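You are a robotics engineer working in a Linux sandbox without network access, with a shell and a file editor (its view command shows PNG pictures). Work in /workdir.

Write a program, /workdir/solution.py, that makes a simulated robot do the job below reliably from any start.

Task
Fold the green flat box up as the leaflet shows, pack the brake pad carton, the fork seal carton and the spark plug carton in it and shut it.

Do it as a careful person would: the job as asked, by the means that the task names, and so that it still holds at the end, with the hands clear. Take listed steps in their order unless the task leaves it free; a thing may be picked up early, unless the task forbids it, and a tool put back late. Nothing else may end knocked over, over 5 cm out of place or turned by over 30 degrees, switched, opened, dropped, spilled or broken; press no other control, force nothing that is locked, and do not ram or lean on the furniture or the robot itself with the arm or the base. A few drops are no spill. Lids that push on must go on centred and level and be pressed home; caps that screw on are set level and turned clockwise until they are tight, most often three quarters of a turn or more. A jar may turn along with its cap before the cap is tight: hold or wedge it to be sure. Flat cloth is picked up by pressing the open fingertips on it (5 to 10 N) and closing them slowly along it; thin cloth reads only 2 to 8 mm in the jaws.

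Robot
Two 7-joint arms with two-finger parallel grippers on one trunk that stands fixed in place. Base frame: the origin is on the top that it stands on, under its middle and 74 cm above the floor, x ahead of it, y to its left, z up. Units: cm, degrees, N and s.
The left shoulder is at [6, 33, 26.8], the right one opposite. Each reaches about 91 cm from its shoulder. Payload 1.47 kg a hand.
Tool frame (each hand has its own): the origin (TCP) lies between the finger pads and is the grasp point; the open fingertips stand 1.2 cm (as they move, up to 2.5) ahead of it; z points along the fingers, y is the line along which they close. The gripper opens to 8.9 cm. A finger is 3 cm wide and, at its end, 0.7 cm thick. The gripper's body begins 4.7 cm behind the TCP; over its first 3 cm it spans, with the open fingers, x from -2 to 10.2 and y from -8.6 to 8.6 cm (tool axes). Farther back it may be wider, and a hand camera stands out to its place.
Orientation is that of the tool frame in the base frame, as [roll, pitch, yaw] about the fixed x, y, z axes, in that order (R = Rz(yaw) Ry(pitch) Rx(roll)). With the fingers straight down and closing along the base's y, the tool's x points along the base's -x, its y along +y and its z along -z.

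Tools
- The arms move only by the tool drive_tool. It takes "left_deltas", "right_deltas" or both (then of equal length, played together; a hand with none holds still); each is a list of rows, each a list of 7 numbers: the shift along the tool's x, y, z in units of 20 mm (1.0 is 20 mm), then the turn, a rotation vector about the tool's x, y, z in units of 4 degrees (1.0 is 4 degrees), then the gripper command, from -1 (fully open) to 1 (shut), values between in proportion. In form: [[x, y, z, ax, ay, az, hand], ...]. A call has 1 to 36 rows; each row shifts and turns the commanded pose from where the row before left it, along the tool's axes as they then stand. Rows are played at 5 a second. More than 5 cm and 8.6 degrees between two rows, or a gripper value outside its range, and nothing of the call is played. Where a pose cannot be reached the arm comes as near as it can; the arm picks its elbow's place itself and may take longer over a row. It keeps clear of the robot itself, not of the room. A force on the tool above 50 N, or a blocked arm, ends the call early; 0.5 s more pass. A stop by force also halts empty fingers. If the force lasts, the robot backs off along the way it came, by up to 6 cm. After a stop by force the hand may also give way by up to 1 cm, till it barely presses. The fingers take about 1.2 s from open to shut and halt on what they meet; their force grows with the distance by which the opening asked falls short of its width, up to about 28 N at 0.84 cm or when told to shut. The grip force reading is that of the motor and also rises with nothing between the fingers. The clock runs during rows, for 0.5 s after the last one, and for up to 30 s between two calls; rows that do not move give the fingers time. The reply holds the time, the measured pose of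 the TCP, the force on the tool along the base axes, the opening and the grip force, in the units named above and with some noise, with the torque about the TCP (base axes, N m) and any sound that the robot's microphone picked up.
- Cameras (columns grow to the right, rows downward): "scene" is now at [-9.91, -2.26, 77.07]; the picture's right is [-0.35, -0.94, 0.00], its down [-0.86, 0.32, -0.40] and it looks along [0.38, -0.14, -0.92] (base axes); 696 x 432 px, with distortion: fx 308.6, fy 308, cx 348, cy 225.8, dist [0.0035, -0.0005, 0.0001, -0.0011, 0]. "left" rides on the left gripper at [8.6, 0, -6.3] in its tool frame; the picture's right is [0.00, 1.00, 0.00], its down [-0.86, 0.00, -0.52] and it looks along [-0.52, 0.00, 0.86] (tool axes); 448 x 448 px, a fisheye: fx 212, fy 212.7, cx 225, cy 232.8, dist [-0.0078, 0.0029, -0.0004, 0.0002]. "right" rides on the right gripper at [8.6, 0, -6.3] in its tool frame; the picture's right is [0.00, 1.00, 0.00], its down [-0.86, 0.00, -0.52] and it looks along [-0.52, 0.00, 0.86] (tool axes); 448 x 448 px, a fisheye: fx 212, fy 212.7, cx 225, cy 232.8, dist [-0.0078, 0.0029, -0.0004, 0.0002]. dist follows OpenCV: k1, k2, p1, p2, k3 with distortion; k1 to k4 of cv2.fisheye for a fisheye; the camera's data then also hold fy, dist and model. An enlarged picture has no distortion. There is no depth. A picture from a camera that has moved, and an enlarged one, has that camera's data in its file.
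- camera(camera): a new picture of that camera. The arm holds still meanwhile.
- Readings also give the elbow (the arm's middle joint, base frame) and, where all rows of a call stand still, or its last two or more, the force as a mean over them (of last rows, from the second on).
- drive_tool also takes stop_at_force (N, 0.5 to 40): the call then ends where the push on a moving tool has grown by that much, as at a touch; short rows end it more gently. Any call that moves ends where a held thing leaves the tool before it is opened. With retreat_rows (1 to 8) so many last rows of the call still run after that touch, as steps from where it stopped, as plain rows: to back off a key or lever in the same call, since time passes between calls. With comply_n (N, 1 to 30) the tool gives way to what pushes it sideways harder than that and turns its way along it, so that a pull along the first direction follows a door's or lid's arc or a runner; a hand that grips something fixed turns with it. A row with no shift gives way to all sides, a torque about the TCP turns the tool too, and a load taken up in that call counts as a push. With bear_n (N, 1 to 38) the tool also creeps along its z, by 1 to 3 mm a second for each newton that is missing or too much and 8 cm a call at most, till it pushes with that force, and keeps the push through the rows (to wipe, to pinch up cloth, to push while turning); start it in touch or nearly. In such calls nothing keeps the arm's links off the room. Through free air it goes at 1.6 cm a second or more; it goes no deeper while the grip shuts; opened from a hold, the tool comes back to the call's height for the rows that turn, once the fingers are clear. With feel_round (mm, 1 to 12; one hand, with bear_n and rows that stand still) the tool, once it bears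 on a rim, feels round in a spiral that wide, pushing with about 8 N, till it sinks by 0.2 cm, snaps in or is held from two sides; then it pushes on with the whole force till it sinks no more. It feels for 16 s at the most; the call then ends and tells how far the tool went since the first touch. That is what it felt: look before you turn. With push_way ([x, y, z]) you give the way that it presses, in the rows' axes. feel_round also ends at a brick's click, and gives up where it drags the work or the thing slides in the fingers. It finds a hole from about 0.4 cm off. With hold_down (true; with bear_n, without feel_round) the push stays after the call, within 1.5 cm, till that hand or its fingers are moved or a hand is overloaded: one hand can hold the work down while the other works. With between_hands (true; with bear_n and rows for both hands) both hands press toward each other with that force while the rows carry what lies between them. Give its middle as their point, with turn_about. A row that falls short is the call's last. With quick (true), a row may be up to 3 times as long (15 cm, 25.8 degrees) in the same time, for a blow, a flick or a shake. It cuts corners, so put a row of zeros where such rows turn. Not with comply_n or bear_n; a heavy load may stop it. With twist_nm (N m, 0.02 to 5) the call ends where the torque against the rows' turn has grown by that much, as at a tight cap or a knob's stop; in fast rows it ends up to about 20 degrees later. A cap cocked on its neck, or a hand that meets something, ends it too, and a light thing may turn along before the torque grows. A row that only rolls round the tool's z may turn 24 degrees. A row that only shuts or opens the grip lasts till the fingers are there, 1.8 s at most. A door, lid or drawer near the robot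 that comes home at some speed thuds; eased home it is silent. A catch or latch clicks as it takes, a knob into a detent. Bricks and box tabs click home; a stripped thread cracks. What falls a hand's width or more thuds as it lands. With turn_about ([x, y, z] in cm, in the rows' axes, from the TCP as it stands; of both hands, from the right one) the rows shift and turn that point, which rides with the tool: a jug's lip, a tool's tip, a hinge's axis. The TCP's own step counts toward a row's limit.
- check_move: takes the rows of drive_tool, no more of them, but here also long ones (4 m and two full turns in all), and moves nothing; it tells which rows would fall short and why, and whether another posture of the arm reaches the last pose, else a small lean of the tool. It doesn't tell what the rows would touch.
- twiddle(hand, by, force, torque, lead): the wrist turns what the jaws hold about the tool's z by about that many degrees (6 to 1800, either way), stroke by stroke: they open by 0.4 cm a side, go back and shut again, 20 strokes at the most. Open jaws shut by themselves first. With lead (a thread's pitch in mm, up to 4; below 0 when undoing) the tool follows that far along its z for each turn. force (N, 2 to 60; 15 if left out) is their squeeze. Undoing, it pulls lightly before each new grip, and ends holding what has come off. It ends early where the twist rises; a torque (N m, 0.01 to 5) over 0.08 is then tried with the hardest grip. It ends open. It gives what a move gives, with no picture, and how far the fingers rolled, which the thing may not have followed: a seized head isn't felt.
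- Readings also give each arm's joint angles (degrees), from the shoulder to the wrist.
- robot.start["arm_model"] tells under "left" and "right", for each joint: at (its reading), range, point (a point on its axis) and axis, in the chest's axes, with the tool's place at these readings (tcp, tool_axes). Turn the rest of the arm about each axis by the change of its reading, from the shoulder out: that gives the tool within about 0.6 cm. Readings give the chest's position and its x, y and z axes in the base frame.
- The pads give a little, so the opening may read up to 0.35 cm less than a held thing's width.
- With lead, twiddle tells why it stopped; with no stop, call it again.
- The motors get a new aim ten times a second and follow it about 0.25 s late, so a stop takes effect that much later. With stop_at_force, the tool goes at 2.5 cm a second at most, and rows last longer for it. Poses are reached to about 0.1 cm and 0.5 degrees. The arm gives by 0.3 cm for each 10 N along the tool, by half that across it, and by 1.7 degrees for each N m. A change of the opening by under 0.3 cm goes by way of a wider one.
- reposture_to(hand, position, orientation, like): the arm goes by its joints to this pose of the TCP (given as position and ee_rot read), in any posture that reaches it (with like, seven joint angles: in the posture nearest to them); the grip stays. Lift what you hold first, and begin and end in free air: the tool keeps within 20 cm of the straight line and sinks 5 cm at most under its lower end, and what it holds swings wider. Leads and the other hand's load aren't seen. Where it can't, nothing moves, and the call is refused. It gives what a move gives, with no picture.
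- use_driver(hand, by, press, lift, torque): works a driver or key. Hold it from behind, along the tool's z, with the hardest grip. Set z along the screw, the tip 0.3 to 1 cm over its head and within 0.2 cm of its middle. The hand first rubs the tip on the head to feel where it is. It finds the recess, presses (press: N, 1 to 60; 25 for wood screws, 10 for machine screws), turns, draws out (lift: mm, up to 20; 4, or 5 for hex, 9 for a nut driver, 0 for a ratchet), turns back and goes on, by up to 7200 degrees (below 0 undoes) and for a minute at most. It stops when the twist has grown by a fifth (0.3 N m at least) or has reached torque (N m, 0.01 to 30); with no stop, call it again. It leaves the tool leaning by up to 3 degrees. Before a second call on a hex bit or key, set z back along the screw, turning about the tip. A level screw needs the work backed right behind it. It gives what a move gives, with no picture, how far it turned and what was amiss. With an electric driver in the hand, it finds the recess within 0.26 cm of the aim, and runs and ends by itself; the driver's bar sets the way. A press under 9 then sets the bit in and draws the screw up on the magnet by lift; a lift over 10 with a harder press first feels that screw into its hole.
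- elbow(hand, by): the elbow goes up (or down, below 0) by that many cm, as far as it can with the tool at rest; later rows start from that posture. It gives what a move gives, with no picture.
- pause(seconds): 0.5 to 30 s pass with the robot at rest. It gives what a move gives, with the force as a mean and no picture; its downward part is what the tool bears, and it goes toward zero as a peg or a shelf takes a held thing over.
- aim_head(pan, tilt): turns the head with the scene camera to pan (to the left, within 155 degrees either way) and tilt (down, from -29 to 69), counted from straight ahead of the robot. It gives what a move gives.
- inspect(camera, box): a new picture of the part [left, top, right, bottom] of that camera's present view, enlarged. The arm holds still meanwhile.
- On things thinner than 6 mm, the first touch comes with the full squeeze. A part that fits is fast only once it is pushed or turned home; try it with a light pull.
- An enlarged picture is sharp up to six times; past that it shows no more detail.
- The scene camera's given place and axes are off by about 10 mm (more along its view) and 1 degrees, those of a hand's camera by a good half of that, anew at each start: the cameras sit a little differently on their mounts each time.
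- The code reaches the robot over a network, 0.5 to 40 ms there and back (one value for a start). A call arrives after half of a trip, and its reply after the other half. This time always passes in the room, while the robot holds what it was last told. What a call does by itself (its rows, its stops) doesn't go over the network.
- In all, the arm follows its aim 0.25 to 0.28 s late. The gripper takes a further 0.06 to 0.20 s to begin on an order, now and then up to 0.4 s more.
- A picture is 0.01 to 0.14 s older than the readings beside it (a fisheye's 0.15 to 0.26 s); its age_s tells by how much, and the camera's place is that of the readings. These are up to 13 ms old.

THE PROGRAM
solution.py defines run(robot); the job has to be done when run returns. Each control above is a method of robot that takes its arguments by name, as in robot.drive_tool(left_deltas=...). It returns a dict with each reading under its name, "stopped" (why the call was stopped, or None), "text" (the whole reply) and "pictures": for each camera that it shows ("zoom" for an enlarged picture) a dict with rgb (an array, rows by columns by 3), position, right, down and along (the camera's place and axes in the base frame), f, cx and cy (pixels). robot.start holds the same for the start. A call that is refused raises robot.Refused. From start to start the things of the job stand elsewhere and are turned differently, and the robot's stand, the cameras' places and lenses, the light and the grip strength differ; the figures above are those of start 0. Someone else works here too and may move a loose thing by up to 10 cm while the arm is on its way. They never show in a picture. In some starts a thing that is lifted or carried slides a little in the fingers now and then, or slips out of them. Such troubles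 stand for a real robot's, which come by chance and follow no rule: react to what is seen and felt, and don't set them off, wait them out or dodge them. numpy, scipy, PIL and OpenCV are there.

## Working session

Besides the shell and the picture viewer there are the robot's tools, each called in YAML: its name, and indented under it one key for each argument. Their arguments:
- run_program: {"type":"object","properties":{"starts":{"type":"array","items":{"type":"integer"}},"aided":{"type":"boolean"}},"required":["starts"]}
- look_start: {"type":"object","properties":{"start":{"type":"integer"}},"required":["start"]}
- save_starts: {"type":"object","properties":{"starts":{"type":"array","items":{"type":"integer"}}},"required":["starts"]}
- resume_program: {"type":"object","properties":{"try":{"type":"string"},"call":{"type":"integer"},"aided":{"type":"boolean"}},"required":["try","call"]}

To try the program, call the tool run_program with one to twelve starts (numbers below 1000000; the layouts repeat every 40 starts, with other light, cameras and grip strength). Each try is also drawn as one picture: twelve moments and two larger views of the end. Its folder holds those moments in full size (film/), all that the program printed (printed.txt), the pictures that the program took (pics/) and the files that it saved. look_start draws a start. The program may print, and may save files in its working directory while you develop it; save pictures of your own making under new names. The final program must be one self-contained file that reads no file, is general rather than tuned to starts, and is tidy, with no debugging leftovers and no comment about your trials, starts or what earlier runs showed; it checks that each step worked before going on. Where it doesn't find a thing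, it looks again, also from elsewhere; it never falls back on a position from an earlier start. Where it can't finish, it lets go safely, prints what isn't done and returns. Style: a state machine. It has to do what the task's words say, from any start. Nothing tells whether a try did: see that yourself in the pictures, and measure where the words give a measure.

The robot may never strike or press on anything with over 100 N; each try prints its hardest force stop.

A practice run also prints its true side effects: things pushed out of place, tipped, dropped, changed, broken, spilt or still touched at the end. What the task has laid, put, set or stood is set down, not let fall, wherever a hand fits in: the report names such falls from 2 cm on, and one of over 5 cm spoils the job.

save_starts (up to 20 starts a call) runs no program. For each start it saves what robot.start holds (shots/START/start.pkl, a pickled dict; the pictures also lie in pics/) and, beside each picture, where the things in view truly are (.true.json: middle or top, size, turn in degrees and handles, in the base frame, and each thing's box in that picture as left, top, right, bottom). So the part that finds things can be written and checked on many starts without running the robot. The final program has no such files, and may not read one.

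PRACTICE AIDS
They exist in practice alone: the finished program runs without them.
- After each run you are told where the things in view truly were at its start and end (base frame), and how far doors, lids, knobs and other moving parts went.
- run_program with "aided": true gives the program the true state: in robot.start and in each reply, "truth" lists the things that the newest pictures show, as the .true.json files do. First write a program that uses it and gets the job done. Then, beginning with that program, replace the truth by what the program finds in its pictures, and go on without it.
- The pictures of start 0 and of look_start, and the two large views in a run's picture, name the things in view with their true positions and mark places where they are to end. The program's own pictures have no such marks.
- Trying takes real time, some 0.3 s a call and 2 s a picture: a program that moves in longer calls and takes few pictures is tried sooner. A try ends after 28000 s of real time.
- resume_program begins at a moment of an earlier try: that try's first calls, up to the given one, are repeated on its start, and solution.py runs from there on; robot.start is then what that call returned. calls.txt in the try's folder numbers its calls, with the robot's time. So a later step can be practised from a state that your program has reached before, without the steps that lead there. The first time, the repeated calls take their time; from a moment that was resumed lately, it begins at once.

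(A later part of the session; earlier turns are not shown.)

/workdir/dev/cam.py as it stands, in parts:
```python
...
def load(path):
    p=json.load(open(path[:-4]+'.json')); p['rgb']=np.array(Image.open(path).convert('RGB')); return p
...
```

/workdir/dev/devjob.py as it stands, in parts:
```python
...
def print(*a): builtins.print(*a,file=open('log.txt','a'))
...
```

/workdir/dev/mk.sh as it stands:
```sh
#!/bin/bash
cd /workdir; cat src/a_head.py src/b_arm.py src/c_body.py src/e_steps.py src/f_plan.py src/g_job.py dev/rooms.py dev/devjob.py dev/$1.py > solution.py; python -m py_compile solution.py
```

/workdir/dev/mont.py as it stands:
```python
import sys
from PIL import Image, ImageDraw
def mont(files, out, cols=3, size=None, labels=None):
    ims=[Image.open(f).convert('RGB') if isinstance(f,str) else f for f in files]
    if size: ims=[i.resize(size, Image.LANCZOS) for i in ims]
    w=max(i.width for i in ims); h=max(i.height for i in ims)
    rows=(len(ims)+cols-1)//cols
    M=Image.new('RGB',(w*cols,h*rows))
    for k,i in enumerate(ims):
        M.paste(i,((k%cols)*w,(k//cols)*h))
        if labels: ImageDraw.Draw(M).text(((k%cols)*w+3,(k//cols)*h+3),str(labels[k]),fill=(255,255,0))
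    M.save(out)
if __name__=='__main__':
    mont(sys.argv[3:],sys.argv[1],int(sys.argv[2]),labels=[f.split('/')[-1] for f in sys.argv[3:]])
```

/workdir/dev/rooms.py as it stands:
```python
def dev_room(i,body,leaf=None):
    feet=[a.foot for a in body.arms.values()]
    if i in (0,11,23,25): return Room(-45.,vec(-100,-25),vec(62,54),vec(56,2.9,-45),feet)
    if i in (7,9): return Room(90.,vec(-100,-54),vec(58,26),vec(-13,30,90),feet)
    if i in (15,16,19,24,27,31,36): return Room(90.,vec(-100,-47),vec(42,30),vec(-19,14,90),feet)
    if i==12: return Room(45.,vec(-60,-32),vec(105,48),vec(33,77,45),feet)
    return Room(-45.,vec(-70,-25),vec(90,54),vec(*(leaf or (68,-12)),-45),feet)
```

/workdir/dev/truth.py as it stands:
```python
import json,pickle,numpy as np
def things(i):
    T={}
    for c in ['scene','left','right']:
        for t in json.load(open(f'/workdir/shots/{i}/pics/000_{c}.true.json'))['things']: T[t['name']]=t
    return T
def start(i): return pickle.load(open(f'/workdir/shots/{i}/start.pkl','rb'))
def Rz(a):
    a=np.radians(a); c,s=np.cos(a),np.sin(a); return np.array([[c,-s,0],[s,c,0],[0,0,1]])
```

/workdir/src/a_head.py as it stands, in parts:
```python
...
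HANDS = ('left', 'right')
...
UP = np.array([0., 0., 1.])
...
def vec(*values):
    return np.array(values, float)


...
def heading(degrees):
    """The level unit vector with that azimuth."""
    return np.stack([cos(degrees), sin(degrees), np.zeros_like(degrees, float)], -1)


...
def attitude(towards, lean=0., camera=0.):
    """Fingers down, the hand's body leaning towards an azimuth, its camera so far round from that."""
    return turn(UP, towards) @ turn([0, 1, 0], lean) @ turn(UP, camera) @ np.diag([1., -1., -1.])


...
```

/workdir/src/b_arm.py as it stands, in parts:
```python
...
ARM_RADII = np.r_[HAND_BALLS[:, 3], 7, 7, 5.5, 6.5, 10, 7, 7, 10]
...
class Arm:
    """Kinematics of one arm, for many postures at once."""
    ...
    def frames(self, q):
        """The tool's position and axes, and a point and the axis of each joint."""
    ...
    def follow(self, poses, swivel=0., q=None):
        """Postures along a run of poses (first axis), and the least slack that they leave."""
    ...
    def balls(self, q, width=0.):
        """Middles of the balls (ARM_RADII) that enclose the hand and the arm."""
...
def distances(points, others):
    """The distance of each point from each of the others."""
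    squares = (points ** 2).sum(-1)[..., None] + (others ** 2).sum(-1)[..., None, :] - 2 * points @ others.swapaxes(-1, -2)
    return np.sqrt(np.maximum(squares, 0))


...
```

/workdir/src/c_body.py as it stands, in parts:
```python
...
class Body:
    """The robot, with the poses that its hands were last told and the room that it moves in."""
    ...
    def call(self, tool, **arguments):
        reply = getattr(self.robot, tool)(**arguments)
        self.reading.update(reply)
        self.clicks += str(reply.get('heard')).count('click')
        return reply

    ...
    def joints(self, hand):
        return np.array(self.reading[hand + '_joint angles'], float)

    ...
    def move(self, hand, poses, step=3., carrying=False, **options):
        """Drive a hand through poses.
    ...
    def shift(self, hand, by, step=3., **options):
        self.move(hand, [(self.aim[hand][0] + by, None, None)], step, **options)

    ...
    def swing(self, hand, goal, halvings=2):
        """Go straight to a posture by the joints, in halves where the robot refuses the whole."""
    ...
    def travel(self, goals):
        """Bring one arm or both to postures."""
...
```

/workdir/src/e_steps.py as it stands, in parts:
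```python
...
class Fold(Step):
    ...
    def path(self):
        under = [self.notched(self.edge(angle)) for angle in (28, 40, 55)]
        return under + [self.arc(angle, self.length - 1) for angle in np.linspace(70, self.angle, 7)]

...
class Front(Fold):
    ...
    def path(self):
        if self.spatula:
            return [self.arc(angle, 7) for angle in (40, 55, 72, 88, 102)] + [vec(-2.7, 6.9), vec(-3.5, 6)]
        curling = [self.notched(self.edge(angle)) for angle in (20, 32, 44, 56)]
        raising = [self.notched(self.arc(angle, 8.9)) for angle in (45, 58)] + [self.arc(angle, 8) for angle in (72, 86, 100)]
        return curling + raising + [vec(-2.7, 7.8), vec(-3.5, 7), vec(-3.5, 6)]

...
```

run_program:
  starts: [8,48,88,33,73,113]
  aided: true

```text
start 8: the program ran to its end; ended at 63 s after 36 calls; force stops 0; side effects: none; picture: runs/058_start8/film.png
truly, at the start (base frame, cm): green flat box middle [45.3, -57.2, 0.2], turned -42.0 degrees; brake pad carton middle [38.1, -23.2, 1.1], turned 88.0 degrees; green flat box inside top [45.4, -57.1, 0.3], turned -42.0 degrees; fork seal carton middle [49.4, -25.4, 1.0], turned -25.0 degrees; spark plug carton middle [31.3, -40.5, 1.2], turned 74.0 degrees; green flat box inner wall middle [34.6, -69.1, 0.2], turned to 0.0 degrees (shut 90.0, open 0.0); green flat box left front ear middle [29.2, -57.1, 0.2], turned to -0.0 degrees (shut 90.0, open 0.0); green flat box wall top middle [36.4, -67.1, 0.2], turned to -0.0 degrees (shut 90.0, open 0.0); green flat box front wall middle [38.2, -65.1, 0.2], turned to -0.0 degrees (shut 90.0, open 0.0); box leaflet middle [75.3, -17.6, 13.3], turned -45.0 degrees; green flat box left lid wing middle [51.1, -34.3, 0.2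], turned to 0.0 degrees (shut 90.0, open 0.0); green flat box left side middle [36.3, -49.1, 0.2], turned to 0.0 degrees (shut 90.0, open 0.0); green flat box right front ear middle [47.0, -73.3, 0.2], turned to -0.0 degrees (shut 90.0, open 0.0); green flat box left back ear middle [43.4, -41.3, 0.2], turned to 0.0 degrees (shut 90.0, open 0.0); green flat box lid flap middle [65.6, -34.8, 0.2], turned to 0.0 degrees (shut 90.0, open 0.0)
truly, at the end (base frame, cm): green flat box middle [45.3, -57.2, 0.2], turned -42.0 degrees; brake pad carton middle [17.8, 2.2, 1.1], turned -146.0 degrees; green flat box inside top [45.4, -57.1, 0.3], turned -42.0 degrees; fork seal carton middle [21.0, 15.2, 1.0], turned 0.0 degrees; spark plug carton middle [33.0, 27.2, 1.2], turned -90.0 degrees
truly, parts that move: green flat box inner wall turns from 90 (shut) to 0 (open) degrees: 0 at the start, 0 to 0 on the way, 0 at the end; green flat box left front ear turns from 90 (shut) to 0 (open) degrees: -0 at the start, -0 to -0 on the way, -0 at the end; green flat box wall top turns from 90 (shut) to 0 (open) degrees: -0 at the start, -0 to -0 on the way, -0 at the end; green flat box front wall turns from 90 (shut) to 0 (open) degrees: -0 at the start, -0 to -0 on the way, -0 at the end; green flat box left lid wing turns from 90 (shut) to 0 (open) degrees: 0 at the start, 0 to 0 on the way, 0 at the end; green flat box left side turns from 90 (shut) to 0 (open) degrees: 0 at the start, 0 to 0 on the way, 0 at the end; green flat box right front ear turns from 90 (shut) to 0 (open) degrees: -0 at the start, -0 to -0 on the way, -0 at the end; green flat box left back ear turns from 90 (shut) to 0 (open) degrees: 0 at the start, 0 to 0 on the way, 0 at the end

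start 48: the program ran to its end; ended at 237 s after 175 calls; force stops 0; side effects: none; picture: runs/058_start48/film.png
truly, at the start (base frame, cm): green flat box middle [45.3, -57.2, 0.2], turned -42.0 degrees; brake pad carton middle [38.1, -23.2, 1.1], turned 88.0 degrees; green flat box inside top [45.4, -57.1, 0.3], turned -42.0 degrees; fork seal carton middle [49.4, -25.4, 1.0], turned -25.0 degrees; spark plug carton middle [31.3, -40.5, 1.2], turned 74.0 degrees; green flat box left back ear middle [43.4, -41.3, 0.2], turned to 0.0 degrees (shut 90.0, open 0.0); green flat box left side middle [36.4, -49.1, 0.2], turned to 0.0 degrees (shut 90.0, open 0.0); green flat box left lid wing middle [51.1, -34.3, 0.2], turned to 0.0 degrees (shut 90.0, open 0.0); green flat box back wall middle [52.4, -49.4, 0.2], turned to -0.0 degrees (shut 90.0, open 0.0); green flat box left front ear middle [29.2, -57.1, 0.2], turned to -0.0 degrees (shut 90.0, open 0.0); green flat box lid middle [59.1, -41.9, 0.2], turned to 0.0 degrees (shut 90.0, open 0.0); green flat box front wall middle [38.2, -65.1, 0.2], turned to -0.0 degrees (shut 90.0, open 0.0); green flat box wall top middle [36.4, -67.1, 0.2], turned to -0.0 degrees (shut 90.0, open 0.0); green flat box lid flap middle [65.6, -34.8, 0.2], turned to 0.0 degrees (shut 90.0, open 0.0); box leaflet middle [75.3, -17.6, 13.3], turned -45.0 degrees; green flat box inner wall middle [34.6, -69.1, 0.2], turned to 0.0 degrees (shut 90.0, open 0.0)
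truly, at the end (base frame, cm): green flat box middle [33.0, -39.4, 0.2], turned -62.0 degrees; brake pad carton middle [15.0, 3.0, 1.1], turned -135.0 degrees; green flat box inside top [33.2, -39.3, 0.3], turned -62.0 degrees; fork seal carton middle [21.0, 14.9, 1.0], turned 0.0 degrees; spark plug carton middle [33.0, 27.0, 1.2], turned -90.0 degrees; green flat box left side middle [28.4, -30.7, 2.6], turned to 84.6 degrees (shut 90.0, open 0.0); green flat box right side middle [37.7, -48.0, 2.6], turned to 85.9 degrees (shut 90.0, open 0.0); green flat box left back ear middle [37.4, -25.3, 2.5], turned to -8.5 degrees (shut 90.0, open 0.0); green flat box back wall middle [42.3, -34.4, 0.2], turned to 0.0 degrees (shut 90.0, open 0.0); green flat box front wall middle [23.7, -44.4, 0.2], turned to 0.0 degrees (shut 90.0, open 0.0); green flat box right front ear middle [28.5, -53.6, 2.5], turned to -12.0 degrees (shut 90.0, open 0.0); green flat box right back ear middle [47.1, -43.6, 2.5], turned to -11.9 degrees (shut 90.0, open 0.0); green flat box wall top middle [21.3, -45.6, 0.2], turned to -0.0 degrees (shut 90.0, open 0.0); green flat box left front ear middle [18.7, -35.3, 2.5], turned to -8.5 degrees (shut 90.0, open 0.0); green flat box inner wall middle [18.9, -46.9, 0.2], turned to -0.0 degrees (shut 90.0, open 0.0); green flat box lid middle [51.2, -29.6, 0.2], turned to -0.0 degrees (shut 90.0, open 0.0)
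truly, parts that move: green flat box left back ear turns from 90 (shut) to 0 (open) degrees: 0 at the start, -22.4 to 0.2 on the way, -8.5 at the end; green flat box left side turns from 90 (shut) to 0 (open) degrees: 0 at the start, 0 to 144.2 on the way, 84.6 at the end; green flat box left lid wing turns from 90 (shut) to 0 (open) degrees: 0 at the start, 0 to 0.1 on the way, 0.1 at the end; green flat box back wall turns from 90 (shut) to 0 (open) degrees: -0 at the start, -0.1 to 0.1 on the way, 0 at the end; green flat box left front ear turns from 90 (shut) to 0 (open) degrees: -0 at the start, -22.5 to 0.3 on the way, -8.5 at the end; green flat box lid turns from 90 (shut) to 0 (open) degrees: 0 at the start, -0.1 to 0 on the way, -0 at the end; green flat box front wall turns from 90 (shut) to 0 (open) degrees: -0 at the start, -0 to 0.2 on the way, 0 at the end; green flat box wall top turns from 90 (shut) to 0 (open) degrees: -0 at the start, -0 to -0 on the way, -0 at the end

start 88: the program ran to its end; ended at 231 s after 176 calls; force stops 0; side effects: none; picture: runs/058_start88/film.png
truly, at the start (base frame, cm): green flat box middle [45.3, -57.2, 0.2], turned -42.0 degrees; brake pad carton middle [38.1, -23.2, 1.1], turned 88.0 degrees; green flat box inside top [45.4, -57.1, 0.3], turned -42.0 degrees; fork seal carton middle [49.4, -25.4, 1.0], turned -25.0 degrees; spark plug carton middle [31.3, -40.5, 1.2], turned 74.0 degrees; green flat box inner wall middle [34.6, -69.1, 0.2], turned to 0.0 degrees (shut 90.0, open 0.0); green flat box left front ear middle [29.2, -57.1, 0.2], turned to -0.0 degrees (shut 90.0, open 0.0); green flat box wall top middle [36.4, -67.1, 0.2], turned to -0.0 degrees (shut 90.0,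 open 0.0); green flat box front wall middle [38.2, -65.1, 0.2], turned to -0.0 degrees (shut 90.0, open 0.0); green flat box left side middle [36.3, -49.1, 0.2], turned to 0.0 degrees (shut 90.0, open 0.0); green flat box right front ear middle [47.0, -73.3, 0.2], turned to -0.0 degrees (shut 90.0, open 0.0); green flat box right side middle [54.3, -65.3, 0.2], turned to 0.0 degrees (shut 90.0, open 0.0); box leaflet middle [75.3, -17.6, 13.3], turned -45.0 degrees
truly, at the end (base frame, cm): green flat box middle [33.1, -39.3, 0.2], turned -62.0 degrees; brake pad carton middle [15.1, 2.9, 1.1], turned -135.0 degrees; green flat box inside top [33.2, -39.2, 0.3], turned -62.0 degrees; fork seal carton middle [20.9, 15.1, 1.0], turned 0.0 degrees; spark plug carton middle [33.0, 27.1, 1.2], turned -90.0 degrees; green flat box left side middle [28.4, -30.6, 2.6], turned to 85.7 degrees (shut 90.0, open 0.0); green flat box right side middle [37.7, -48.0, 2.6], turned to 85.8 degrees (shut 90.0, open 0.0); green flat box left back ear middle [37.4, -25.2, 2.5], turned to -11.5 degrees (shut 90.0, open 0.0); green flat box back wall middle [42.4, -34.3, 0.2], turned to -0.0 degrees (shut 90.0, open 0.0); green flat box front wall middle [23.7, -44.3, 0.2], turned to 0.0 degrees (shut 90.0, open 0.0); green flat box left front ear middle [18.7, -35.2, 2.5], turned to -11.5 degrees (shut 90.0, open 0.0); green flat box right front ear middle [28.6, -53.5, 2.5], turned to -11.9 degrees (shut 90.0, open 0.0); green flat box right back ear middle [47.2, -43.5, 2.5], turned to -11.9 degrees (shut 90.0, open 0.0); green flat box wall top middle [21.3, -45.6, 0.2], turned to -0.0 degrees (shut 90.0, open 0.0); green flat box inner wall middle [18.9, -46.9, 0.2], turned to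 -0.0 degrees (shut 90.0, open 0.0); green flat box lid middle [51.3, -29.6, 0.2], turned to 0.0 degrees (shut 90.0, open 0.0)
truly, parts that move: green flat box inner wall turns from 90 (shut) to 0 (open) degrees: 0 at the start, 0 to 0 on the way, -0 at the end; green flat box left front ear turns from 90 (shut) to 0 (open) degrees: -0 at the start, -27.9 to 0.4 on the way, -11.5 at the end; green flat box wall top turns from 90 (shut) to 0 (open) degrees: -0 at the start, -0 to -0 on the way, -0 at the end; green flat box front wall turns from 90 (shut) to 0 (open) degrees: -0 at the start, -0 to 0.3 on the way, 0 at the end; green flat box left side turns from 90 (shut) to 0 (open) degrees: 0 at the start, 0 to 146.2 on the way, 85.7 at the end; green flat box right front ear turns from 90 (shut) to 0 (open) degrees: -0 at the start, -27.9 to -0 on the way, -11.9 at the end; green flat box right side turns from 90 (shut) to 0 (open) degrees: 0 at the start, 0 to 146.6 on the way, 85.8 at the end; green flat box left lid wing turns from 90 (shut) to 0 (open) degrees: 0 at the start, 0 to 0 on the way, 0 at the end

start 33: the program ran to its end; ended at 68 s after 38 calls; force stops 0; side effects: none; picture: runs/058_start33/film.png
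truly, at the start (base frame, cm): green flat box middle [48.3, -64.9, 0.2], turned -75.0 degrees; brake pad carton middle [49.5, -15.5, 1.1], turned -108.0 degrees; green flat box inside top [48.5, -64.8, 0.3], turned -75.0 degrees; fork seal carton middle [36.7, -31.5, 1.0], turned 80.0 degrees; spark plug carton middle [36.5, -46.3, 1.2], turned 159.0 degrees; green flat box inner wall middle [32.9, -69.2, 0.2], turned to -0.0 degrees (shut 90.0, open 0.0); green flat box wall top middle [35.5, -68.4, 0.2], turned to -0.0 degrees (shut 90.0, open 0.0); green flat box front wall middle [38.1, -67.7, 0.2], turned to -0.0 degrees (shut 90.0, open 0.0); green flat box left front ear middle [34.7, -56.1, 0.2], turned to -0.0 degrees (shut 90.0, open 0.0); green flat box right front ear middle [41.2, -79.4, 0.2], turned to -0.0 degrees (shut 90.0, open 0.0); green flat box left side middle [45.1, -53.3, 0.2], turned to 0.0 degrees (shut 90.0, open 0.0); green flat box right side middle [51.5, -76.5, 0.2], turned to 0.0 degrees (shut 90.0, open 0.0)
truly, at the end (base frame, cm): green flat box middle [48.3, -64.9, 0.2], turned -75.0 degrees; brake pad carton middle [40.3, -5.9, 1.1], turned -3.0 degrees; green flat box inside top [48.5, -64.8, 0.3], turned -75.0 degrees; fork seal carton middle [38.9, 9.2, 1.0], turned 0.0 degrees; spark plug carton middle [21.1, 9.0, 1.2], turned 0.0 degrees
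truly, parts that move: green flat box inner wall turns from 90 (shut) to 0 (open) degrees: -0 at the start, -0 to -0 on the way, -0 at the end; green flat box wall top turns from 90 (shut) to 0 (open) degrees: -0 at the start, -0 to -0 on the way, -0 at the end; green flat box front wall turns from 90 (shut) to 0 (open) degrees: -0 at the start, -0 to -0 on the way, -0 at the end; green flat box left front ear turns from 90 (shut) to 0 (open) degrees: -0 at the start, -0 to -0 on the way, -0 at the end; green flat box right front ear turns from 90 (shut) to 0 (open) degrees: -0 at the start, -0 to -0 on the way, -0 at the end; green flat box left side turns from 90 (shut) to 0 (open) degrees: 0 at the start, 0 to 0 on the way, 0 at the end; green flat box right side turns from 90 (shut) to 0 (open) degrees: 0 at the start, 0 to 0 on the way, 0 at the end; green flat box left back ear turns from 90 (shut) to 0 (open) degrees: 0 at the start, 0 to 0 on the way, 0 at the end

start 73: the program ran to its end; ended at 179 s after 141 calls; force stops 0; side effects: none; picture: runs/058_start73/film.png
truly, at the start (base frame, cm): green flat box middle [48.3, -64.9, 0.2], turned -75.0 degrees; brake pad carton middle [49.5, -15.5, 1.1], turned -108.0 degrees; green flat box inside top [48.5, -64.8, 0.3], turned -75.0 degrees; fork seal carton middle [36.7, -31.5, 1.0], turned 80.0 degrees; spark plug carton middle [36.5, -46.3, 1.2], turned 159.0 degrees; green flat box left front ear middle [34.7, -56.1, 0.2], turned to -0.0 degrees (shut 90.0, open 0.0); green flat box left side middle [45.1, -53.3, 0.2], turned to 0.0 degrees (shut 90.0, open 0.0); green flat box front wall middle [38.1, -67.7, 0.2], turned to -0.0 degrees (shut 90.0, open 0.0); green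 flat box wall top middle [35.5, -68.4, 0.2], turned to -0.0 degrees (shut 90.0, open 0.0); green flat box inner wall middle [32.9, -69.2, 0.2], turned to -0.0 degrees (shut 90.0, open 0.0); green flat box left back ear middle [55.2, -50.5, 0.2], turned to 0.0 degrees (shut 90.0, open 0.0); green flat box back wall middle [58.5, -62.1, 0.2], turned to -0.0 degrees (shut 90.0, open 0.0); green flat box right front ear middle [41.2, -79.4, 0.2], turned to -0.0 degrees (shut 90.0, open 0.0); green flat box right side middle [51.5, -76.5, 0.2], turned to 0.0 degrees (shut 90.0, open 0.0); green flat box left lid wing middle [65.5, -48.6, 0.2], turned to 0.0 degrees (shut 90.0, open 0.0); green flat box lid middle [68.2, -59.4, 0.2], turned to 0.0 degrees (shut 90.0, open 0.0)
truly, at the end (base frame, cm): green flat box middle [37.0, -42.9, 0.2], turned -74.0 degrees; brake pad carton middle [30.0, 20.7, 1.1], turned 180.0 degrees; green flat box inside top [37.1, -42.9, 0.3], turned -74.0 degrees; fork seal carton middle [39.0, 9.0, 1.0], turned 0.0 degrees; spark plug carton middle [21.1, 9.0, 1.2], turned 0.0 degrees; green flat box left side middle [34.2, -33.5, 2.6], turned to 86.9 degrees (shut 90.0, open 0.0); green flat box right side middle [40.3, -54.5, 0.2], turned to 0.5 degrees (shut 90.0, open 0.0); green flat box front wall middle [26.8, -45.9, 0.2], turned to 0.0 degrees (shut 90.0, open 0.0); green flat box back wall middle [47.1, -40.0, 0.2], turned to 0.0 degrees (shut 90.0, open 0.0); green flat box left back ear middle [44.1, -30.0, 2.5], turned to -14.8 degrees (shut 90.0, open 0.0); green flat box left front ear middle [23.8, -35.8, 2.5], turned to -14.8 degrees (shut 90.0, open 0.0); green flat box wall top middle [24.2, -46.7, 0.2], turned to -0.0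 degrees (shut 90.0, open 0.0); green flat box right back ear middle [50.4, -51.6, 0.2], turned to 0.4 degrees (shut 90.0, open 0.0); green flat box right front ear middle [30.0, -57.5, 0.2], turned to 0.3 degrees (shut 90.0, open 0.0); green flat box inner wall middle [21.6, -47.4, 0.2], turned to -0.0 degrees (shut 90.0, open 0.0); green flat box lid middle [56.8, -37.2, 0.2], turned to -0.0 degrees (shut 90.0, open 0.0)
truly, parts that move: green flat box left front ear turns from 90 (shut) to 0 (open) degrees: -0 at the start, -35.2 to 0.4 on the way, -14.8 at the end; green flat box left side turns from 90 (shut) to 0 (open) degrees: 0 at the start, 0 to 148.5 on the way, 86.9 at the end; green flat box front wall turns from 90 (shut) to 0 (open) degrees: -0 at the start, -0 to 0.2 on the way, 0 at the end; green flat box wall top turns from 90 (shut) to 0 (open) degrees: -0 at the start, -0 to -0 on the way, -0 at the end; green flat box inner wall turns from 90 (shut) to 0 (open) degrees: -0 at the start, -0 to -0 on the way, -0 at the end; green flat box left back ear turns from 90 (shut) to 0 (open) degrees: 0 at the start, -35.2 to 0.3 on the way, -14.8 at the end; green flat box back wall turns from 90 (shut) to 0 (open) degrees: -0 at the start, -0 to 0.1 on the way, 0 at the end; green flat box right front ear turns from 90 (shut) to 0 (open) degrees: -0 at the start, -0 to 0.3 on the way, 0.3 at the end

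start 113: the program ran to its end; ended at 351 s after 254 calls; force stops 1, the hardest at 50 N; side effects: none; picture: runs/058_start113/film.png
truly, at the start (base frame, cm): green flat box middle [48.3, -64.9, 0.2], turned -75.0 degrees; brake pad carton middle [49.5, -15.5, 1.1], turned -108.0 degrees; green flat box inside top [48.5, -64.8, 0.3], turned -75.0 degrees; fork seal carton middle [36.7, -31.5, 1.0], turned 80.0 degrees; spark plug carton middle [36.5, -46.3, 1.2], turned 159.0 degrees; green flat box left side middle [45.1, -53.3, 0.2], turned to 0.0 degrees (shut 90.0, open 0.0); green flat box left front ear middle [34.7, -56.1, 0.2], turned to -0.0 degrees (shut 90.0, open 0.0); green flat box left back ear middle [55.2, -50.5, 0.2], turned to 0.0 degrees (shut 90.0, open 0.0); green flat box front wall middle [38.1, -67.7, 0.2], turned to -0.0 degrees (shut 90.0, open 0.0); green flat box back wall middle [58.5, -62.1, 0.2], turned to -0.0 degrees (shut 90.0, open 0.0); green flat box left lid wing middle [65.5, -48.6, 0.2], turned to 0.0 degrees (shut 90.0, open 0.0); green flat box wall top middle [35.5, -68.4, 0.2], turned to -0.0 degrees (shut 90.0, open 0.0); green flat box inner wall middle [32.9, -69.2, 0.2], turned to -0.0 degrees (shut 90.0, open 0.0); green flat box lid middle [68.2, -59.4, 0.2], turned to 0.0 degrees (shut 90.0, open 0.0); green flat box right side middle [51.5, -76.5, 0.2], turned to 0.0 degrees (shut 90.0, open 0.0); green flat box right front ear middle [41.2, -79.4, 0.2], turned to -0.0 degrees (shut 90.0, open 0.0)
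truly, at the end (base frame, cm): green flat box middle [36.2, -17.8, 0.2], turned -135.0 degrees; brake pad carton middle [30.1, 21.0, 1.1], turned -180.0 degrees; green flat box inside top [36.3, -17.9, 0.3], turned -135.0 degrees; fork seal carton middle [39.1, 8.9, 1.0], turned 0.0 degrees; spark plug carton middle [21.1, 9.0, 1.2], turned 0.0 degrees; green flat box left front ear middle [35.4, -7.0, 2.9], turned to 81.7 degrees (shut 90.0, open 0.0); green flat box right back ear middle [36.8, -28.7, 2.8], turned to 82.6 degrees (shut 90.0, open 0.0); green flat box right side middle [29.2, -24.8, 2.6], turned to 83.7 degrees (shut 90.0, open 0.0); green flat box front wall middle [28.7, -10.3, 0.2], turned to 0.1 degrees (shut 90.0, open 0.0); green flat box right front ear middle [25.2, -16.9, 2.9], turned to 79.0 degrees (shut 90.0, open 0.0); green flat box left side middle [43.2, -10.8, 2.5], turned to 82.0 degrees (shut 90.0, open 0.0); green flat box wall top middle [26.8, -8.4, 0.2], turned to 0.0 degrees (shut 90.0, open 0.0); green flat box back wall middle [43.6, -25.3, 0.2], turned to 0.0 degrees (shut 90.0, open 0.0); green flat box inner wall middle [24.9, -6.5, 0.2], turned to 0.0 degrees (shut 90.0, open 0.0); green flat box left back ear middle [51.0, -17.8, 2.5], turned to -10.3 degrees (shut 90.0, open 0.0); green flat box lid middle [50.7, -32.4, 0.2], turned to -0.0 degrees (shut 90.0, open 0.0)
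truly, parts that move: green flat box left side turns from 90 (shut) to 0 (open) degrees: 0 at the start, 0 to 145.4 on the way, 82 at the end; green flat box left front ear turns from 90 (shut) to 0 (open) degrees: -0 at the start, -25.8 to 142.2 on the way, 81.7 at the end; green flat box left back ear turns from 90 (shut) to 0 (open) degrees: 0 at the start, -25.8 to 0.4 on the way, -10.3 at the end; green flat box front wall turns from 90 (shut) to 0 (open) degrees: -0 at the start, -0 to 0.3 on the way, 0.1 at the end; green flat box back wall turns from 90 (shut) to 0 (open) degrees: -0 at the start, -0 to 0.1 on the way, 0 at the end; green flat box left lid wing turns from 90 (shut) to 0 (open) degrees: 0 at the start, 0 to 0.1 on the way, 0.1 at the end; green flat box wall top turns from 90 (shut) to 0 (open) degrees: -0 at the start, -0 to -0 on the way, 0 at the end; green flat box inner wall turns from 90 (shut) to 0 (open) degrees: -0 at the start, -0 to -0 on the way, 0 at the end
```

```bash
cd /workdir; for i in 8 48 33 73 113; do echo "=== $i"; grep -v "^ [a-z]\|not done" runs/058_start$i/log.txt | cut -c1-170 | tail -n 12; done; cat /tmp/f1.txt /tmp/f2.txt | cut -c1-330
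```

```text
=== 8
ticket 2
t0 #0 == clear_way right side [ 45.3 -57.2 -42. ]
   STOP row 8 (right hand): the force on the tool changed by as much as was asked;
t26 #14 == clear_way right side [ 45.3 -57.2 -42. ]
   STOP row 8 (right hand): the force on the tool changed by as much as was asked;
t49 #27 == clear_way right side [ 45.3 -57.2 -42. ]
   STOP ght hand): the held thing left the tool; the commanded pose is now the mea
   TEXT heard: thud
clear_way: the right arm was stopped on its way: stopped (right hand): the held thing left the tool; the commanded pose is now the measured one
recover: the brake pad carton has slipped out
=== 48
t72 #42 == slide right side [ 45.3 -57.2 -42. ]
t91 #56 == slide right side [ 36.4 -43.1 -43. ]
t102 #67 == calibrate right side [ 34.2 -40.1 -43. ]
t102 #67 == fold right side [ 34.2 -40.1 -43. ]
t152 #100 == slide left side [ 34.2 -40.1 -43. ]
t170 #112 == fold left side [ 33.  -39.2 -62. ]
t220 #148 == fold right front ear [ 33.  -39.2 -62. ]
fold: the left arm may not move: it found no way there; nothing moved
t230 #157 == fold right front ear [ 33.  -39.4 -62. ]
fold: the left arm may not move: it found no way there; nothing moved
t233 #162 == fold right front ear [ 33.  -39.4 -62. ]
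fold: the left arm may not move: it found no way there; nothing moved
=== 33
ticket 0
t0 #0 == clear_way left side [ 48.3 -64.9 -75. ]
   STOP row 8 (right hand): the force on the tool changed by as much as was asked;
t25 #14 == clear_way left side [ 48.3 -64.9 -75. ]
   STOP row 8 (right hand): the force on the tool changed by as much as was asked;
t47 #28 == clear_way left side [ 48.3 -64.9 -75. ]
   STOP ght hand): the held thing left the tool; the commanded pose is now the mea
   TEXT heard: thud
clear_way: the right arm was stopped on its way: stopped (right hand): the held thing left the tool; the commanded pose is now the measured one
recover: the brake pad carton has slipped out
=== 73
t45 #28 == clear_way left side [ 48.3 -64.9 -75. ]
   STOP row 8 (right hand): the force on the tool changed by as much as was asked;
t73 #43 == slide left side [ 48.3 -64.9 -75. ]
t98 #63 == slide left side [ 38.8 -46.1 -74. ]
t109 #75 == calibrate left side [ 37. -43. -74.]
t109 #75 == fold left side [ 37. -43. -74.]
t162 #115 == fold right side [ 37. -43. -74.]
fold: the left arm may not move: it found no way there; nothing moved
t173 #123 == fold right side [ 37.  -42.9 -74. ]
fold: the left arm may not move: it found no way there; nothing moved
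t176 #128 == fold right side [ 37.  -42.9 -74. ]
fold: the left arm may not move: it found no way there; nothing moved
=== 113
   STOP row 2 (right hand): the force on the tool passed its limit at 50 N (the re
fold: stopped in row 2 (right hand): the force on the tool passed its limit at 50 N (the readings are from after the stop); the commanded pose is now the measured one
t153 #111 == fold left side [ 37.2 -43.7 -75. ]
t198 #146 == fold right side [ 37.2 -43.7 -75. ]
t247 #180 == fold right front ear [ 37.2 -43.8 -75. ]
t265 #190 == fold right back ear [ 37.2 -43.8 -75. ]
t293 #210 == slide left front ear [ 37.3 -44.  -75. ]
t316 #222 == fold left front ear [  36.1  -17.8 -135. ]
t341 #237 == fold left back ear [  36.1  -17.8 -135. ]
fold: the left arm may not move: it found no way there; nothing moved
t347 #243 == fold left back ear [  36.2  -17.8 -135. ]
fold: the left arm may not move: it found no way there; nothing moved
clear_way: the arms find no free way
recover: the arms find no free way
start 1 [ 52. -57. -24.] chart 147s: f:r[21. 18.] s:l[36. 24.] | done 0 robot 58s calls 33 cpu 163s []
start 11 [ 32. -32. -69.] chart 50s: b:r[30. 24.] LS. f:r[12. 18.] ->[ 39. -33.  31.] ->[ 39. -33.  31.] RS. LFE. RBE. ->[ 33. -36. -19.] RFE. LBE. FW. LLW. RLW. ->[  36.  -18. -189.] LF. C f:r s:r b:r L. | done 12 robot 639s calls 291 cpu 97s [('fold RS', 'left', -2.1, 3.4, 0.0, 68), ('slide LF', 'left', -1.9, 1.9, 0.0, 31)]
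clear_way: no arm can set the fork seal carton aside
start 15 [32. 23. 68.] chart 95s: | done 0 robot 0s calls 0 cpu 99s []
slide: no arm can slide the box on
start 9 [26. 42. 58.] chart 177s: s:r[18. -6.] b:r[ 45. -30.] ->[39. 39. 58.] | done 0 robot 41s calls 22 cpu 188s []
plan: there is no place on the table where the arms can do all the steps
start 23 [ 29. -33. -34.] chart 44s: | done 0 robot 0s calls 0 cpu 45s []
clear_way: no arm can set the spark plug carton aside
start 0 [ 26. -28. -58.] chart 44s: | done 0 robot 0s calls 0 cpu 47s []
clear_way: no arm can set the brake pad carton aside
start 19 [ 28.  25. 102.] chart 81s: f:r[ 27. -54.] s:r[ 39. -63.] | done 0 robot 38s calls 22 cpu 91s []
pack: no arm can set the brake pad carton aside
start 25 [ 30. -31. -70.] chart 45s: f:l[24.  9.] s:l[30. 21.] ->[ 33. -33. -70.]. LS. ->[ 39. -33.  50.] ->[ 39. -33.  50.] ->[ 39. -33.  50.] RS. LFE. RBE. ->[ 33. -36. -20.] RFE. LBE. FW. LLW. RLW. ->[  36.  -18. -190.] LF. C f:l s:r | done 10 robot 571s calls 254 cpu 93s [('slide LF', 'left', -1.9, 2.0, 0.0, 32)]
clear_way: no arm can set the fork seal carton aside
start 16 [32. 18. 62.] chart 105s: | done 0 robot 0s calls 0 cpu 108s []
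pack: no arm can set the brake pad carton aside
start 27 [24. 24. 66.] chart 99s: f:r[ 36. -42.] s:r[ 27. -54.] LS. ->[ 30.   9. -44.] RS. RFE. RBE. ->[36.  0.  6.] LFE. LBE. FW. ->[ 30. -12.   6.] RLW. ->[ 36. -21.  -4.] LLW. LF. C f:r s:r | done 10 robot 553s calls 242 cpu 153s [('clear_way LS', 'right', 13.6, -0.8, 0.0, 34)]
pack: no arm can set the fork seal carton aside
start 31 [30. 19. 92.] chart 101s: s:r[ 30. -57.] b:r[ 15. -60.] ->[39. 15. 92.]. LS. ->[33.  0. 42.] RS. LFE. RFE. LBE. RBE. ->[ 33. -27.  12.] FW. RLW. ->[ 36. -15.   2.] LLW. LF. C | done 10 robot 503s calls 221 cpu 147s []
start 12 [64. 49.  6.] chart 112s: f:l[21.  6.] s:l[24. -9.] b:l[33.  0.] ->[45. 27.  6.]. RS. ->[ 45.  27. -94.] LS. LFE RFE. LBE. ->[  45.   33. -154.] RBE. FW. RLW. ->[ 36.  21. -64.] LLW. LF C f:l s:l b:l L. | done 12 robot 680s calls 294 cpu 146s []
```

```bash
cd /workdir; export OMP_NUM_THREADS=1; pkill -f dev/fake.py; python - <<'E'
import pickle,glob,sys
sys.path.insert(0,'dev'); from mont import mont; from cam import *
from PIL import Image, ImageDraw
exec(''.join(open(f'/workdir/src/{n}.py').read() for n in('a_head','b_arm')))
np.set_printoptions(precision=0,suppress=True,linewidth=200)
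ims=[]
for run in ('058_start48','058_start73','058_start113'):
    fs=[f for f in sorted(glob.glob(f'runs/{run}/shot*.pkl')) if 'scene' in pickle.load(open(f,'rb'))['pictures']]
    for f in fs[-3:]:
        d=pickle.load(open(f,'rb')); q={h:np.array(d['reading'][h+'_joint angles']) for h in HANDS}; B={h:Arm(d['model'],h).balls(q[h],0.) for h in HANDS}
        G=distances(B['left'],B['right'])-ARM_RADII[:,None]-ARM_RADII
        print(run,f[-7:-4],*q.values(),d['reading']['left_position'],d['reading']['right_position'],G.min().round(1),np.array(np.unravel_index(G.argmin(),G.shape)))
    ims.append(Image.fromarray(d['pictures']['scene']['rgb']))
mont(ims,'view/a.png',2)
E
tail -n 30 runs/058_start48/calls.txt | awk '{printf "%s:%s:%s ",$1,$2,$4}'; echo;  tail -n 28 runs/058_start73/calls.txt | awk '{printf "%s:%s:%s ",$1,$2,$4}'; grep -h "may not move" runs/05[2-6]*/log.txt | sort | uniq -c
```

```text
058_start48 020 [46. 47. 26. 76. -4. 44. 47.] [-54. -11.  28. 146.  20.  64. 113.] [33.16, -33.61, 12.53] [33.88, -41.49, 11.54] 2.2 [6 6]
058_start48 023 [48. 50. 26. 71. -5. 46. 48.] [-54. -11.  28. 146.  20.  64. 113.] [33.64, -34.74, 12.03] [33.88, -41.48, 11.54] 0.9 [6 6]
058_start48 026 [48. 50. 26. 71. -5. 46. 48.] [-54. -11.  28. 146.  20.  64. 113.] [33.65, -34.74, 12.03] [33.88, -41.48, 11.54] 0.9 [6 6]
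058_start73 014 [67. 52.  0. 58.  4. 48. 81.] [-48.  -3.  18. 140.  18.  61. -58.] [35.39, -38.43, 16.53] [37.55, -45.04, 11.55] 1.9 [4 7]
058_start73 017 [67. 56.  0. 54.  3. 48. 81.] [-48.  -3.  18. 140.  18.  61. -58.] [35.81, -39.34, 14.15] [37.55, -45.04, 11.55] 0.6 [6 7]
058_start73 020 [67. 56.  0. 54.  3. 48. 81.] [-48.  -3.  18. 140.  18.  61. -58.] [35.81, -39.34, 14.14] [37.55, -45.04, 11.55] 0.6 [6 7]
058_start113 012 [ 58.  57.  19.  50. -19.  78. -88.] [-58.  -2.  26. 139.  18.  61. -58.] [33.4, -29.74, 11.6] [37.78, -46.17, 11.47] 4.8 [13 15]
058_start113 035 [ 74.  16. -13. 119. -11.  43. -44.] [ 34. -22. -25. 160.  21.  38.  -6.] [33.94, -10.62, 11.46] [36.04, -21.61, 11.53] 1.6 [8 7]
058_start113 038 [ 76.  18. -14. 117. -14.  43. -34.] [ 34. -22. -25. 160.  21.  38.  -6.] [33.69, -12.36, 11.47] [36.04, -21.61, 11.53] 0.7 [8 7]
137:202.1:drive_tool 138:203.4:drive_tool 139:205.5:drive_tool 140:207.2:drive_tool 141:209.4:drive_tool 142:210.9:pause 143:211.8:drive_tool 144:217.3:pause 145:219.4:drive_tool 146:220.4:pause 147:220.4:camera 148:220.5:camera 149:222.1:drive_tool 150:223.4:drive_tool 151:226.5:reposture_to 152:227.6:reposture_to 153:228.5:reposture_to 154:229.6:pause 155:229.6:camera 156:229.6:camera 157:229.6:camera 158:232.3:reposture_to 159:233.3:pause 160:233.3:camera 161:233.3:camera 162:233.3:camera 163:236.4:pause 164:236.5:camera 165:236.5:camera 166:236.5:camera 
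105:145.3:drive_tool 106:147.2:drive_tool 107:148.9:drive_tool 108:151.1:drive_tool 109:152.6:pause 110:153.5:drive_tool 111:159.0:pause 112:161.3:drive_tool 113:162.3:pause 114:162.3:camera 115:162.3:camera 116:164.3:drive_tool 117:169.1:reposture_to 118:170.1:reposture_to 119:171.8:reposture_to 120:172.8:pause 121:172.8:camera 122:172.8:camera 123:172.9:camera 124:175.3:reposture_to 125:176.3:pause 126:176.3:camera 127:176.3:camera 128:176.3:camera 129:178.9:pause 130:178.9:camera 131:178.9:camera 132:179.0:camera 
```

```bash
cd /workdir; cat > dev/g1.py <<'E'
def run(robot):
    import pickle
    b=Body(robot); b.room=dev_room(8,b,(75,-17)); b.level=0; rng=np.random.default_rng(int(abs(robot.start['right_position'][1])*100)); out=[]
    def post(h,p,R): return b.arms[h].follow([(p,R)])[0][0]
    L0=post('left',vec(36,8,22),attitude(180)); 
    for lean,cam,w in ((0,90,0.),(28,180,0.),(22,-90,8.9)):
        pR,RR=vec(36,-16,16),attitude(-110,lean,cam)
        b.travel({'left':L0,'right':post('right',pR,RR)}); b.move('right',[(None,None,w)]); b.move('left',[(None,None,w)])
        for k in range(45):
            az=rng.uniform(30,150); R=attitude(az+rng.uniform(-30,30),rng.choice([0,0,18,38]),rng.choice([0,90,180,-90])); d=heading(az)
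            end=pR+UP*rng.uniform(-8,8)+d*3; start=end+d*23
            p0,R0=b.aim['left']; rows=[np.r_[(start-p0)@R0/2,Rotation.from_matrix(R0.T@R).as_rotvec(degrees=True)/4,1-2*w/8.9].tolist()]+[np.r_[(end-start)@R/2/35,0,0,0,1-2*w/8.9].tolist()]*35
            try: r=robot.check_move(left_deltas=rows)
            except robot.Refused as e: print('refused',e); continue
            if k<3: print(r['text'][:700])
            out.append(dict(text=r['text'],start=start,end=end,R=R,w=w,qR=b.joints('right'),qL=b.joints('left')))
        # the margin of reposture_to
        for az,cam2 in ((70,90),(70,180),(70,0)):
            R=attitude(az,0,cam2)
            for dist in np.arange(5,26,0.7):
                q=post('left',pR+heading(az)*dist,R); p,Q=b.arms['left'].frames(q)[:2]
                try: b.call('reposture_to',hand='left',position=p.tolist(),like=q.tolist(),orientation=Rotation.from_matrix(Q).as_euler('xyz',degrees=True).tolist())
                except robot.Refused as e: why=str(e); continue
                b.aim['left']=p,Q; G=distances(b.balls('left',q),b.balls('right',b.joints('right')))-ARM_RADII[:,None]-ARM_RADII
                print('accepted',lean,cam,w,cam2,round(dist,1),G.min().round(1),np.array(np.unravel_index(G.argmin(),G.shape)),why); break
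            b.shift('left',heading(az)*12); b.swing('left',L0)
    pickle.dump((out,{k:v for k,v in robot.start.items() if k not in('pictures','truth')}),open('probe.pkl','wb'))
E
dev/mk.sh g1
```

```text
(no output)
```

run_program:
  starts: [8]
  aided: true

```text
start 8: the program ran to its end; ended at 101 s after 281 calls; force stops 0; side effects: none; picture: runs/059_start8/film.png
truly, at the start (base frame, cm): green flat box middle [45.3, -57.2, 0.2], turned -42.0 degrees; brake pad carton middle [38.1, -23.2, 1.1], turned 88.0 degrees; green flat box inside top [45.4, -57.1, 0.3], turned -42.0 degrees; fork seal carton middle [49.4, -25.4, 1.0], turned -25.0 degrees; spark plug carton middle [31.3, -40.5, 1.2], turned 74.0 degrees; green flat box inner wall middle [34.6, -69.1, 0.2], turned to 0.0 degrees (shut 90.0, open 0.0); green flat box left front ear middle [29.2, -57.1, 0.2], turned to -0.0 degrees (shut 90.0, open 0.0); green flat box wall top middle [36.4, -67.1, 0.2], turned to -0.0 degrees (shut 90.0, open 0.0); green flat box front wall middle [38.2, -65.1, 0.2], turned to -0.0 degrees (shut 90.0, open 0.0); box leaflet middle [75.3, -17.6, 13.3], turned -45.0 degrees; green flat box left lid wing middle [51.1, -34.3, 0.2], turned to 0.0 degrees (shut 90.0, open 0.0); green flat box left side middle [36.3, -49.1, 0.2], turned to 0.0 degrees (shut 90.0, open 0.0); green flat box right front ear middle [47.0, -73.3, 0.2], turned to -0.0 degrees (shut 90.0, open 0.0); green flat box left back ear middle [43.4, -41.3, 0.2], turned to 0.0 degrees (shut 90.0, open 0.0); green flat box lid flap middle [65.6, -34.8, 0.2], turned to 0.0 degrees (shut 90.0, open 0.0)
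truly, at the end (base frame, cm): green flat box middle [45.3, -57.2, 0.2], turned -42.0 degrees; brake pad carton middle [38.1, -23.2, 1.1], turned 88.0 degrees; green flat box inside top [45.4, -57.1, 0.3], turned -42.0 degrees; fork seal carton middle [49.4, -25.4, 1.0], turned -25.0 degrees; spark plug carton middle [31.3, -40.5, 1.2], turned 74.0 degrees; green flat box left lid wing middle [51.1, -34.3, 0.2], turned to 0.0 degrees (shut 90.0, open 0.0); green flat box left back ear middle [43.4, -41.3, 0.2], turned to 0.0 degrees (shut 90.0, open 0.0); green flat box left side middle [36.3, -49.1, 0.2], turned to 0.0 degrees (shut 90.0, open 0.0); green flat box lid middle [59.1, -41.9, 0.2], turned to 0.0 degrees (shut 90.0, open 0.0); green flat box lid flap middle [65.6, -34.8, 0.2], turned to 0.0 degrees (shut 90.0, open 0.0); box leaflet middle [75.3, -17.6, 13.3], turned -45.0 degrees; green flat box back wall middle [52.4, -49.4, 0.2], turned to -0.0 degrees (shut 90.0, open 0.0); green flat box left front ear middle [29.2, -57.1, 0.2], turned to -0.0 degrees (shut 90.0, open 0.0)
truly, parts that move: green flat box inner wall turns from 90 (shut) to 0 (open) degrees: 0 at the start, 0 to 0 on the way, 0 at the end; green flat box left front ear turns from 90 (shut) to 0 (open) degrees: -0 at the start, -0 to -0 on the way, -0 at the end; green flat box wall top turns from 90 (shut) to 0 (open) degrees: -0 at the start, -0 to -0 on the way, -0 at the end; green flat box front wall turns from 90 (shut) to 0 (open) degrees: -0 at the start, -0 to -0 on the way, -0 at the end; green flat box left lid wing turns from 90 (shut) to 0 (open) degrees: 0 at the start, 0 to 0 on the way, 0 at the end; green flat box left side turns from 90 (shut) to 0 (open) degrees: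 0 at the start, 0 to 0 on the way, 0 at the end; green flat box right front ear turns from 90 (shut) to 0 (open) degrees: -0 at the start, -0 to -0 on the way, -0 at the end; green flat box left back ear turns from 90 (shut) to 0 (open) degrees: 0 at the start, 0 to 0 on the way, 0 at the end
```

```bash
cd /workdir; head -c 1500 runs/059_start8/log.txt; echo; grep accepted runs/059_start8/log.txt | cut -c1-200
```

```text
left hand would fall short: row 29, 30, 31, 32, 33, 34, 35, 36 (row 29: the arm would meet the other arm; short by 0.4 cm and 0.0 degrees; no clear posture reaches the last pose from here; it does with the tool turned by [-26.0, 15.0, 0.0] degrees about the base axes)
left hand would fall short: row 29, 30, 31, 32, 33, 34, 35, 36 (row 29: the arm would meet the other arm; short by 0.6 cm and 0.0 degrees; no clear posture reaches the last pose from here; it does with the tool turned by [-8.0, 29.0, 0.0] degrees about the base axes)
left hand would fall short: row 1, 2, 3, 4, 5, 6, 7, 8, 9, 10, 11, 12, 13, 14, 15, 16, 17, 18, 19, 20, 21, 22, 23, 24, 25, 26, 27, 28, 29, 30, 31, 32, 33, 34, 35, 36 (row 1: joint 2, 7 at its end (1 is at the shoulder); short by 3.4 cm and 77.0 degrees; no clear posture reaches the last pose from here; it does with the tool turned by [-21.0, -22.0, 0.0] degrees about the base axes)
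accepted 0 90 0.0 90 11.3 -0.7 [7 7] it found no way there; nothing moved
accepted 0 90 0.0 180 16.9 -0.1 [8 7] it found no way there; nothing moved
accepted 0 90 0.0 0 11.3 -0.3 [10 11] it found no way there; nothing moved
left hand would fall short: row 1, 2, 3, 4 (row 1: the arm is stretched; short by 2.0 cm and 8.0 degrees; another posture of the arm reaches the last pose)
every row is in reach
every row is in reach
accepted 28 180 0.0 90 11.3 -0.3 [7 8] it found no way there; nothing moved
accepted 28 180 0.0 180 14.1 -2.3 [8 8] it found no way there; nothing moved
a
accepted 0 90 0.0 90 11.3 -0.7 [7 7] it found no way there; nothing moved
accepted 0 90 0.0 180 16.9 -0.1 [8 7] it found no way there; nothing moved
accepted 0 90 0.0 0 11.3 -0.3 [10 11] it found no way there; nothing moved
accepted 28 180 0.0 90 11.3 -0.3 [7 8] it found no way there; nothing moved
accepted 28 180 0.0 180 14.1 -2.3 [8 8] it found no way there; nothing moved
accepted 28 180 0.0 0 12.0 -0.9 [10  8] it found no way there; nothing moved
accepted 22 -90 8.9 90 14.8 1.3 [7 4] it found no way there; nothing moved
accepted 22 -90 8.9 180 16.9 0.2 [8 4] it found no way there; nothing moved
accepted 22 -90 8.9 0 12.0 1.4 [10  6] it found no way there; nothing moved
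```

```bash
cd /workdir; export OMP_NUM_THREADS=1; python - <<'E'
import pickle,re
exec(''.join(open(f'/workdir/src/{n}.py').read() for n in('a_head','b_arm')))
np.set_printoptions(precision=1,suppress=True,linewidth=200)
out,st=pickle.load(open('runs/059_start8/probe.pkl','rb')); A={h:Arm(st,h) for h in HANDS}; res={}
for o in out:
    m=re.search(r'row (\d+): the arm would meet the other arm; short by ([\d.]+)',o['text'])
    if not m or int(m[1])<3: continue
    p=o['start']+(o['end']-o['start'])*(int(m[1])-1)/35-(o['end']-o['start'])/23*float(m[2])
    q=A['left'].follow([(p,o['R'])])[0][0]; G=distances(A['left'].balls(q,o['w']),A['right'].balls(o['qR'],o['w']))-ARM_RADII[:,None]-ARM_RADII
    res.setdefault(o['w'],[]).append((round(float(G.min()),1),*map(int,np.unravel_index(G.argmin(),G.shape))))
for w,r in res.items(): print(w,sorted(r))
E
```

```text
0.0 [(-6.9, 8, 11), (-4.1, 8, 11), (-4.0, 7, 7), (-3.9, 8, 11), (-3.5, 8, 7), (-3.4, 10, 11), (-2.8, 13, 14), (-2.5, 7, 7), (-2.5, 7, 10), (-1.9, 11, 8), (-1.8, 7, 11), (-1.7, 12, 13), (-1.6, 8, 12), (-1.6, 13, 13), (-1.6, 13, 13), (-1.5, 7, 7), (-1.5, 8, 2), (-1.5, 13, 12), (-1.4, 13, 13), (-1.3, 6, 11), (-1.3, 6, 11), (-1.3, 7, 11), (-1.1, 11, 8)]
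8.9 [(-5.8, 11, 6), (-5.5, 11, 4), (-5.0, 11, 6), (-4.7, 9, 4), (-3.2, 7, 0), (-3.0, 8, 11), (-2.9, 8, 11), (-2.2, 7, 0)]
```

```bash
cd /workdir; tail -n 12 runs/058_start33/calls.txt | awk '{printf "%s:%s:%s ",$1,$2,$4}'; echo; tail -n 11 runs/058_start8/calls.txt | awk '{printf "%s:%s:%s ",$1,$2,$4}'; grep -l "left the tool" runs/0[45]*/log.txt | xargs grep -H "carton.*slipped\|clear_way.*left the tool\|pack.*left the tool" | cut -c1-150; python dev/mont.py view/a.png 2 $(ls runs/058_start33/film/* | tail -n 3 | head -2) $(ls runs/058_start8/film/* | tail -n 3 | head -2)
```

```text
27:46.0:drive_tool 28:47.2:drive_tool 29:53.9:reposture_to 30:55.0:reposture_to 31:55.0:camera 32:56.4:drive_tool 33:56.4:camera 34:57.4:drive_tool 35:60.1:drive_tool 36:61.2:drive_tool 37:65.1:reposture_to 38:67.6:reposture_to 
26:47.5:drive_tool 27:48.8:drive_tool 28:53.1:reposture_to 29:53.1:camera 30:54.5:drive_tool 31:54.5:camera 32:55.5:drive_tool 33:58.1:drive_tool 34:59.2:drive_tool 35:62.3:reposture_to 36:63.2:reposture_to runs/057_start33/log.txt:clear_way: stopped in row 4 (right hand): the held thing left the tool; the commanded pose is now the measured one
runs/058_start33/log.txt:clear_way: the right arm was stopped on its way: stopped (right hand): the held thing left the tool; the commanded pose is no
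runs/058_start33/log.txt:recover: the brake pad carton has slipped out
runs/058_start8/log.txt:clear_way: the right arm was stopped on its way: stopped (right hand): the held thing left the tool; the commanded pose is now
runs/058_start8/log.txt:recover: the brake pad carton has slipped out
```

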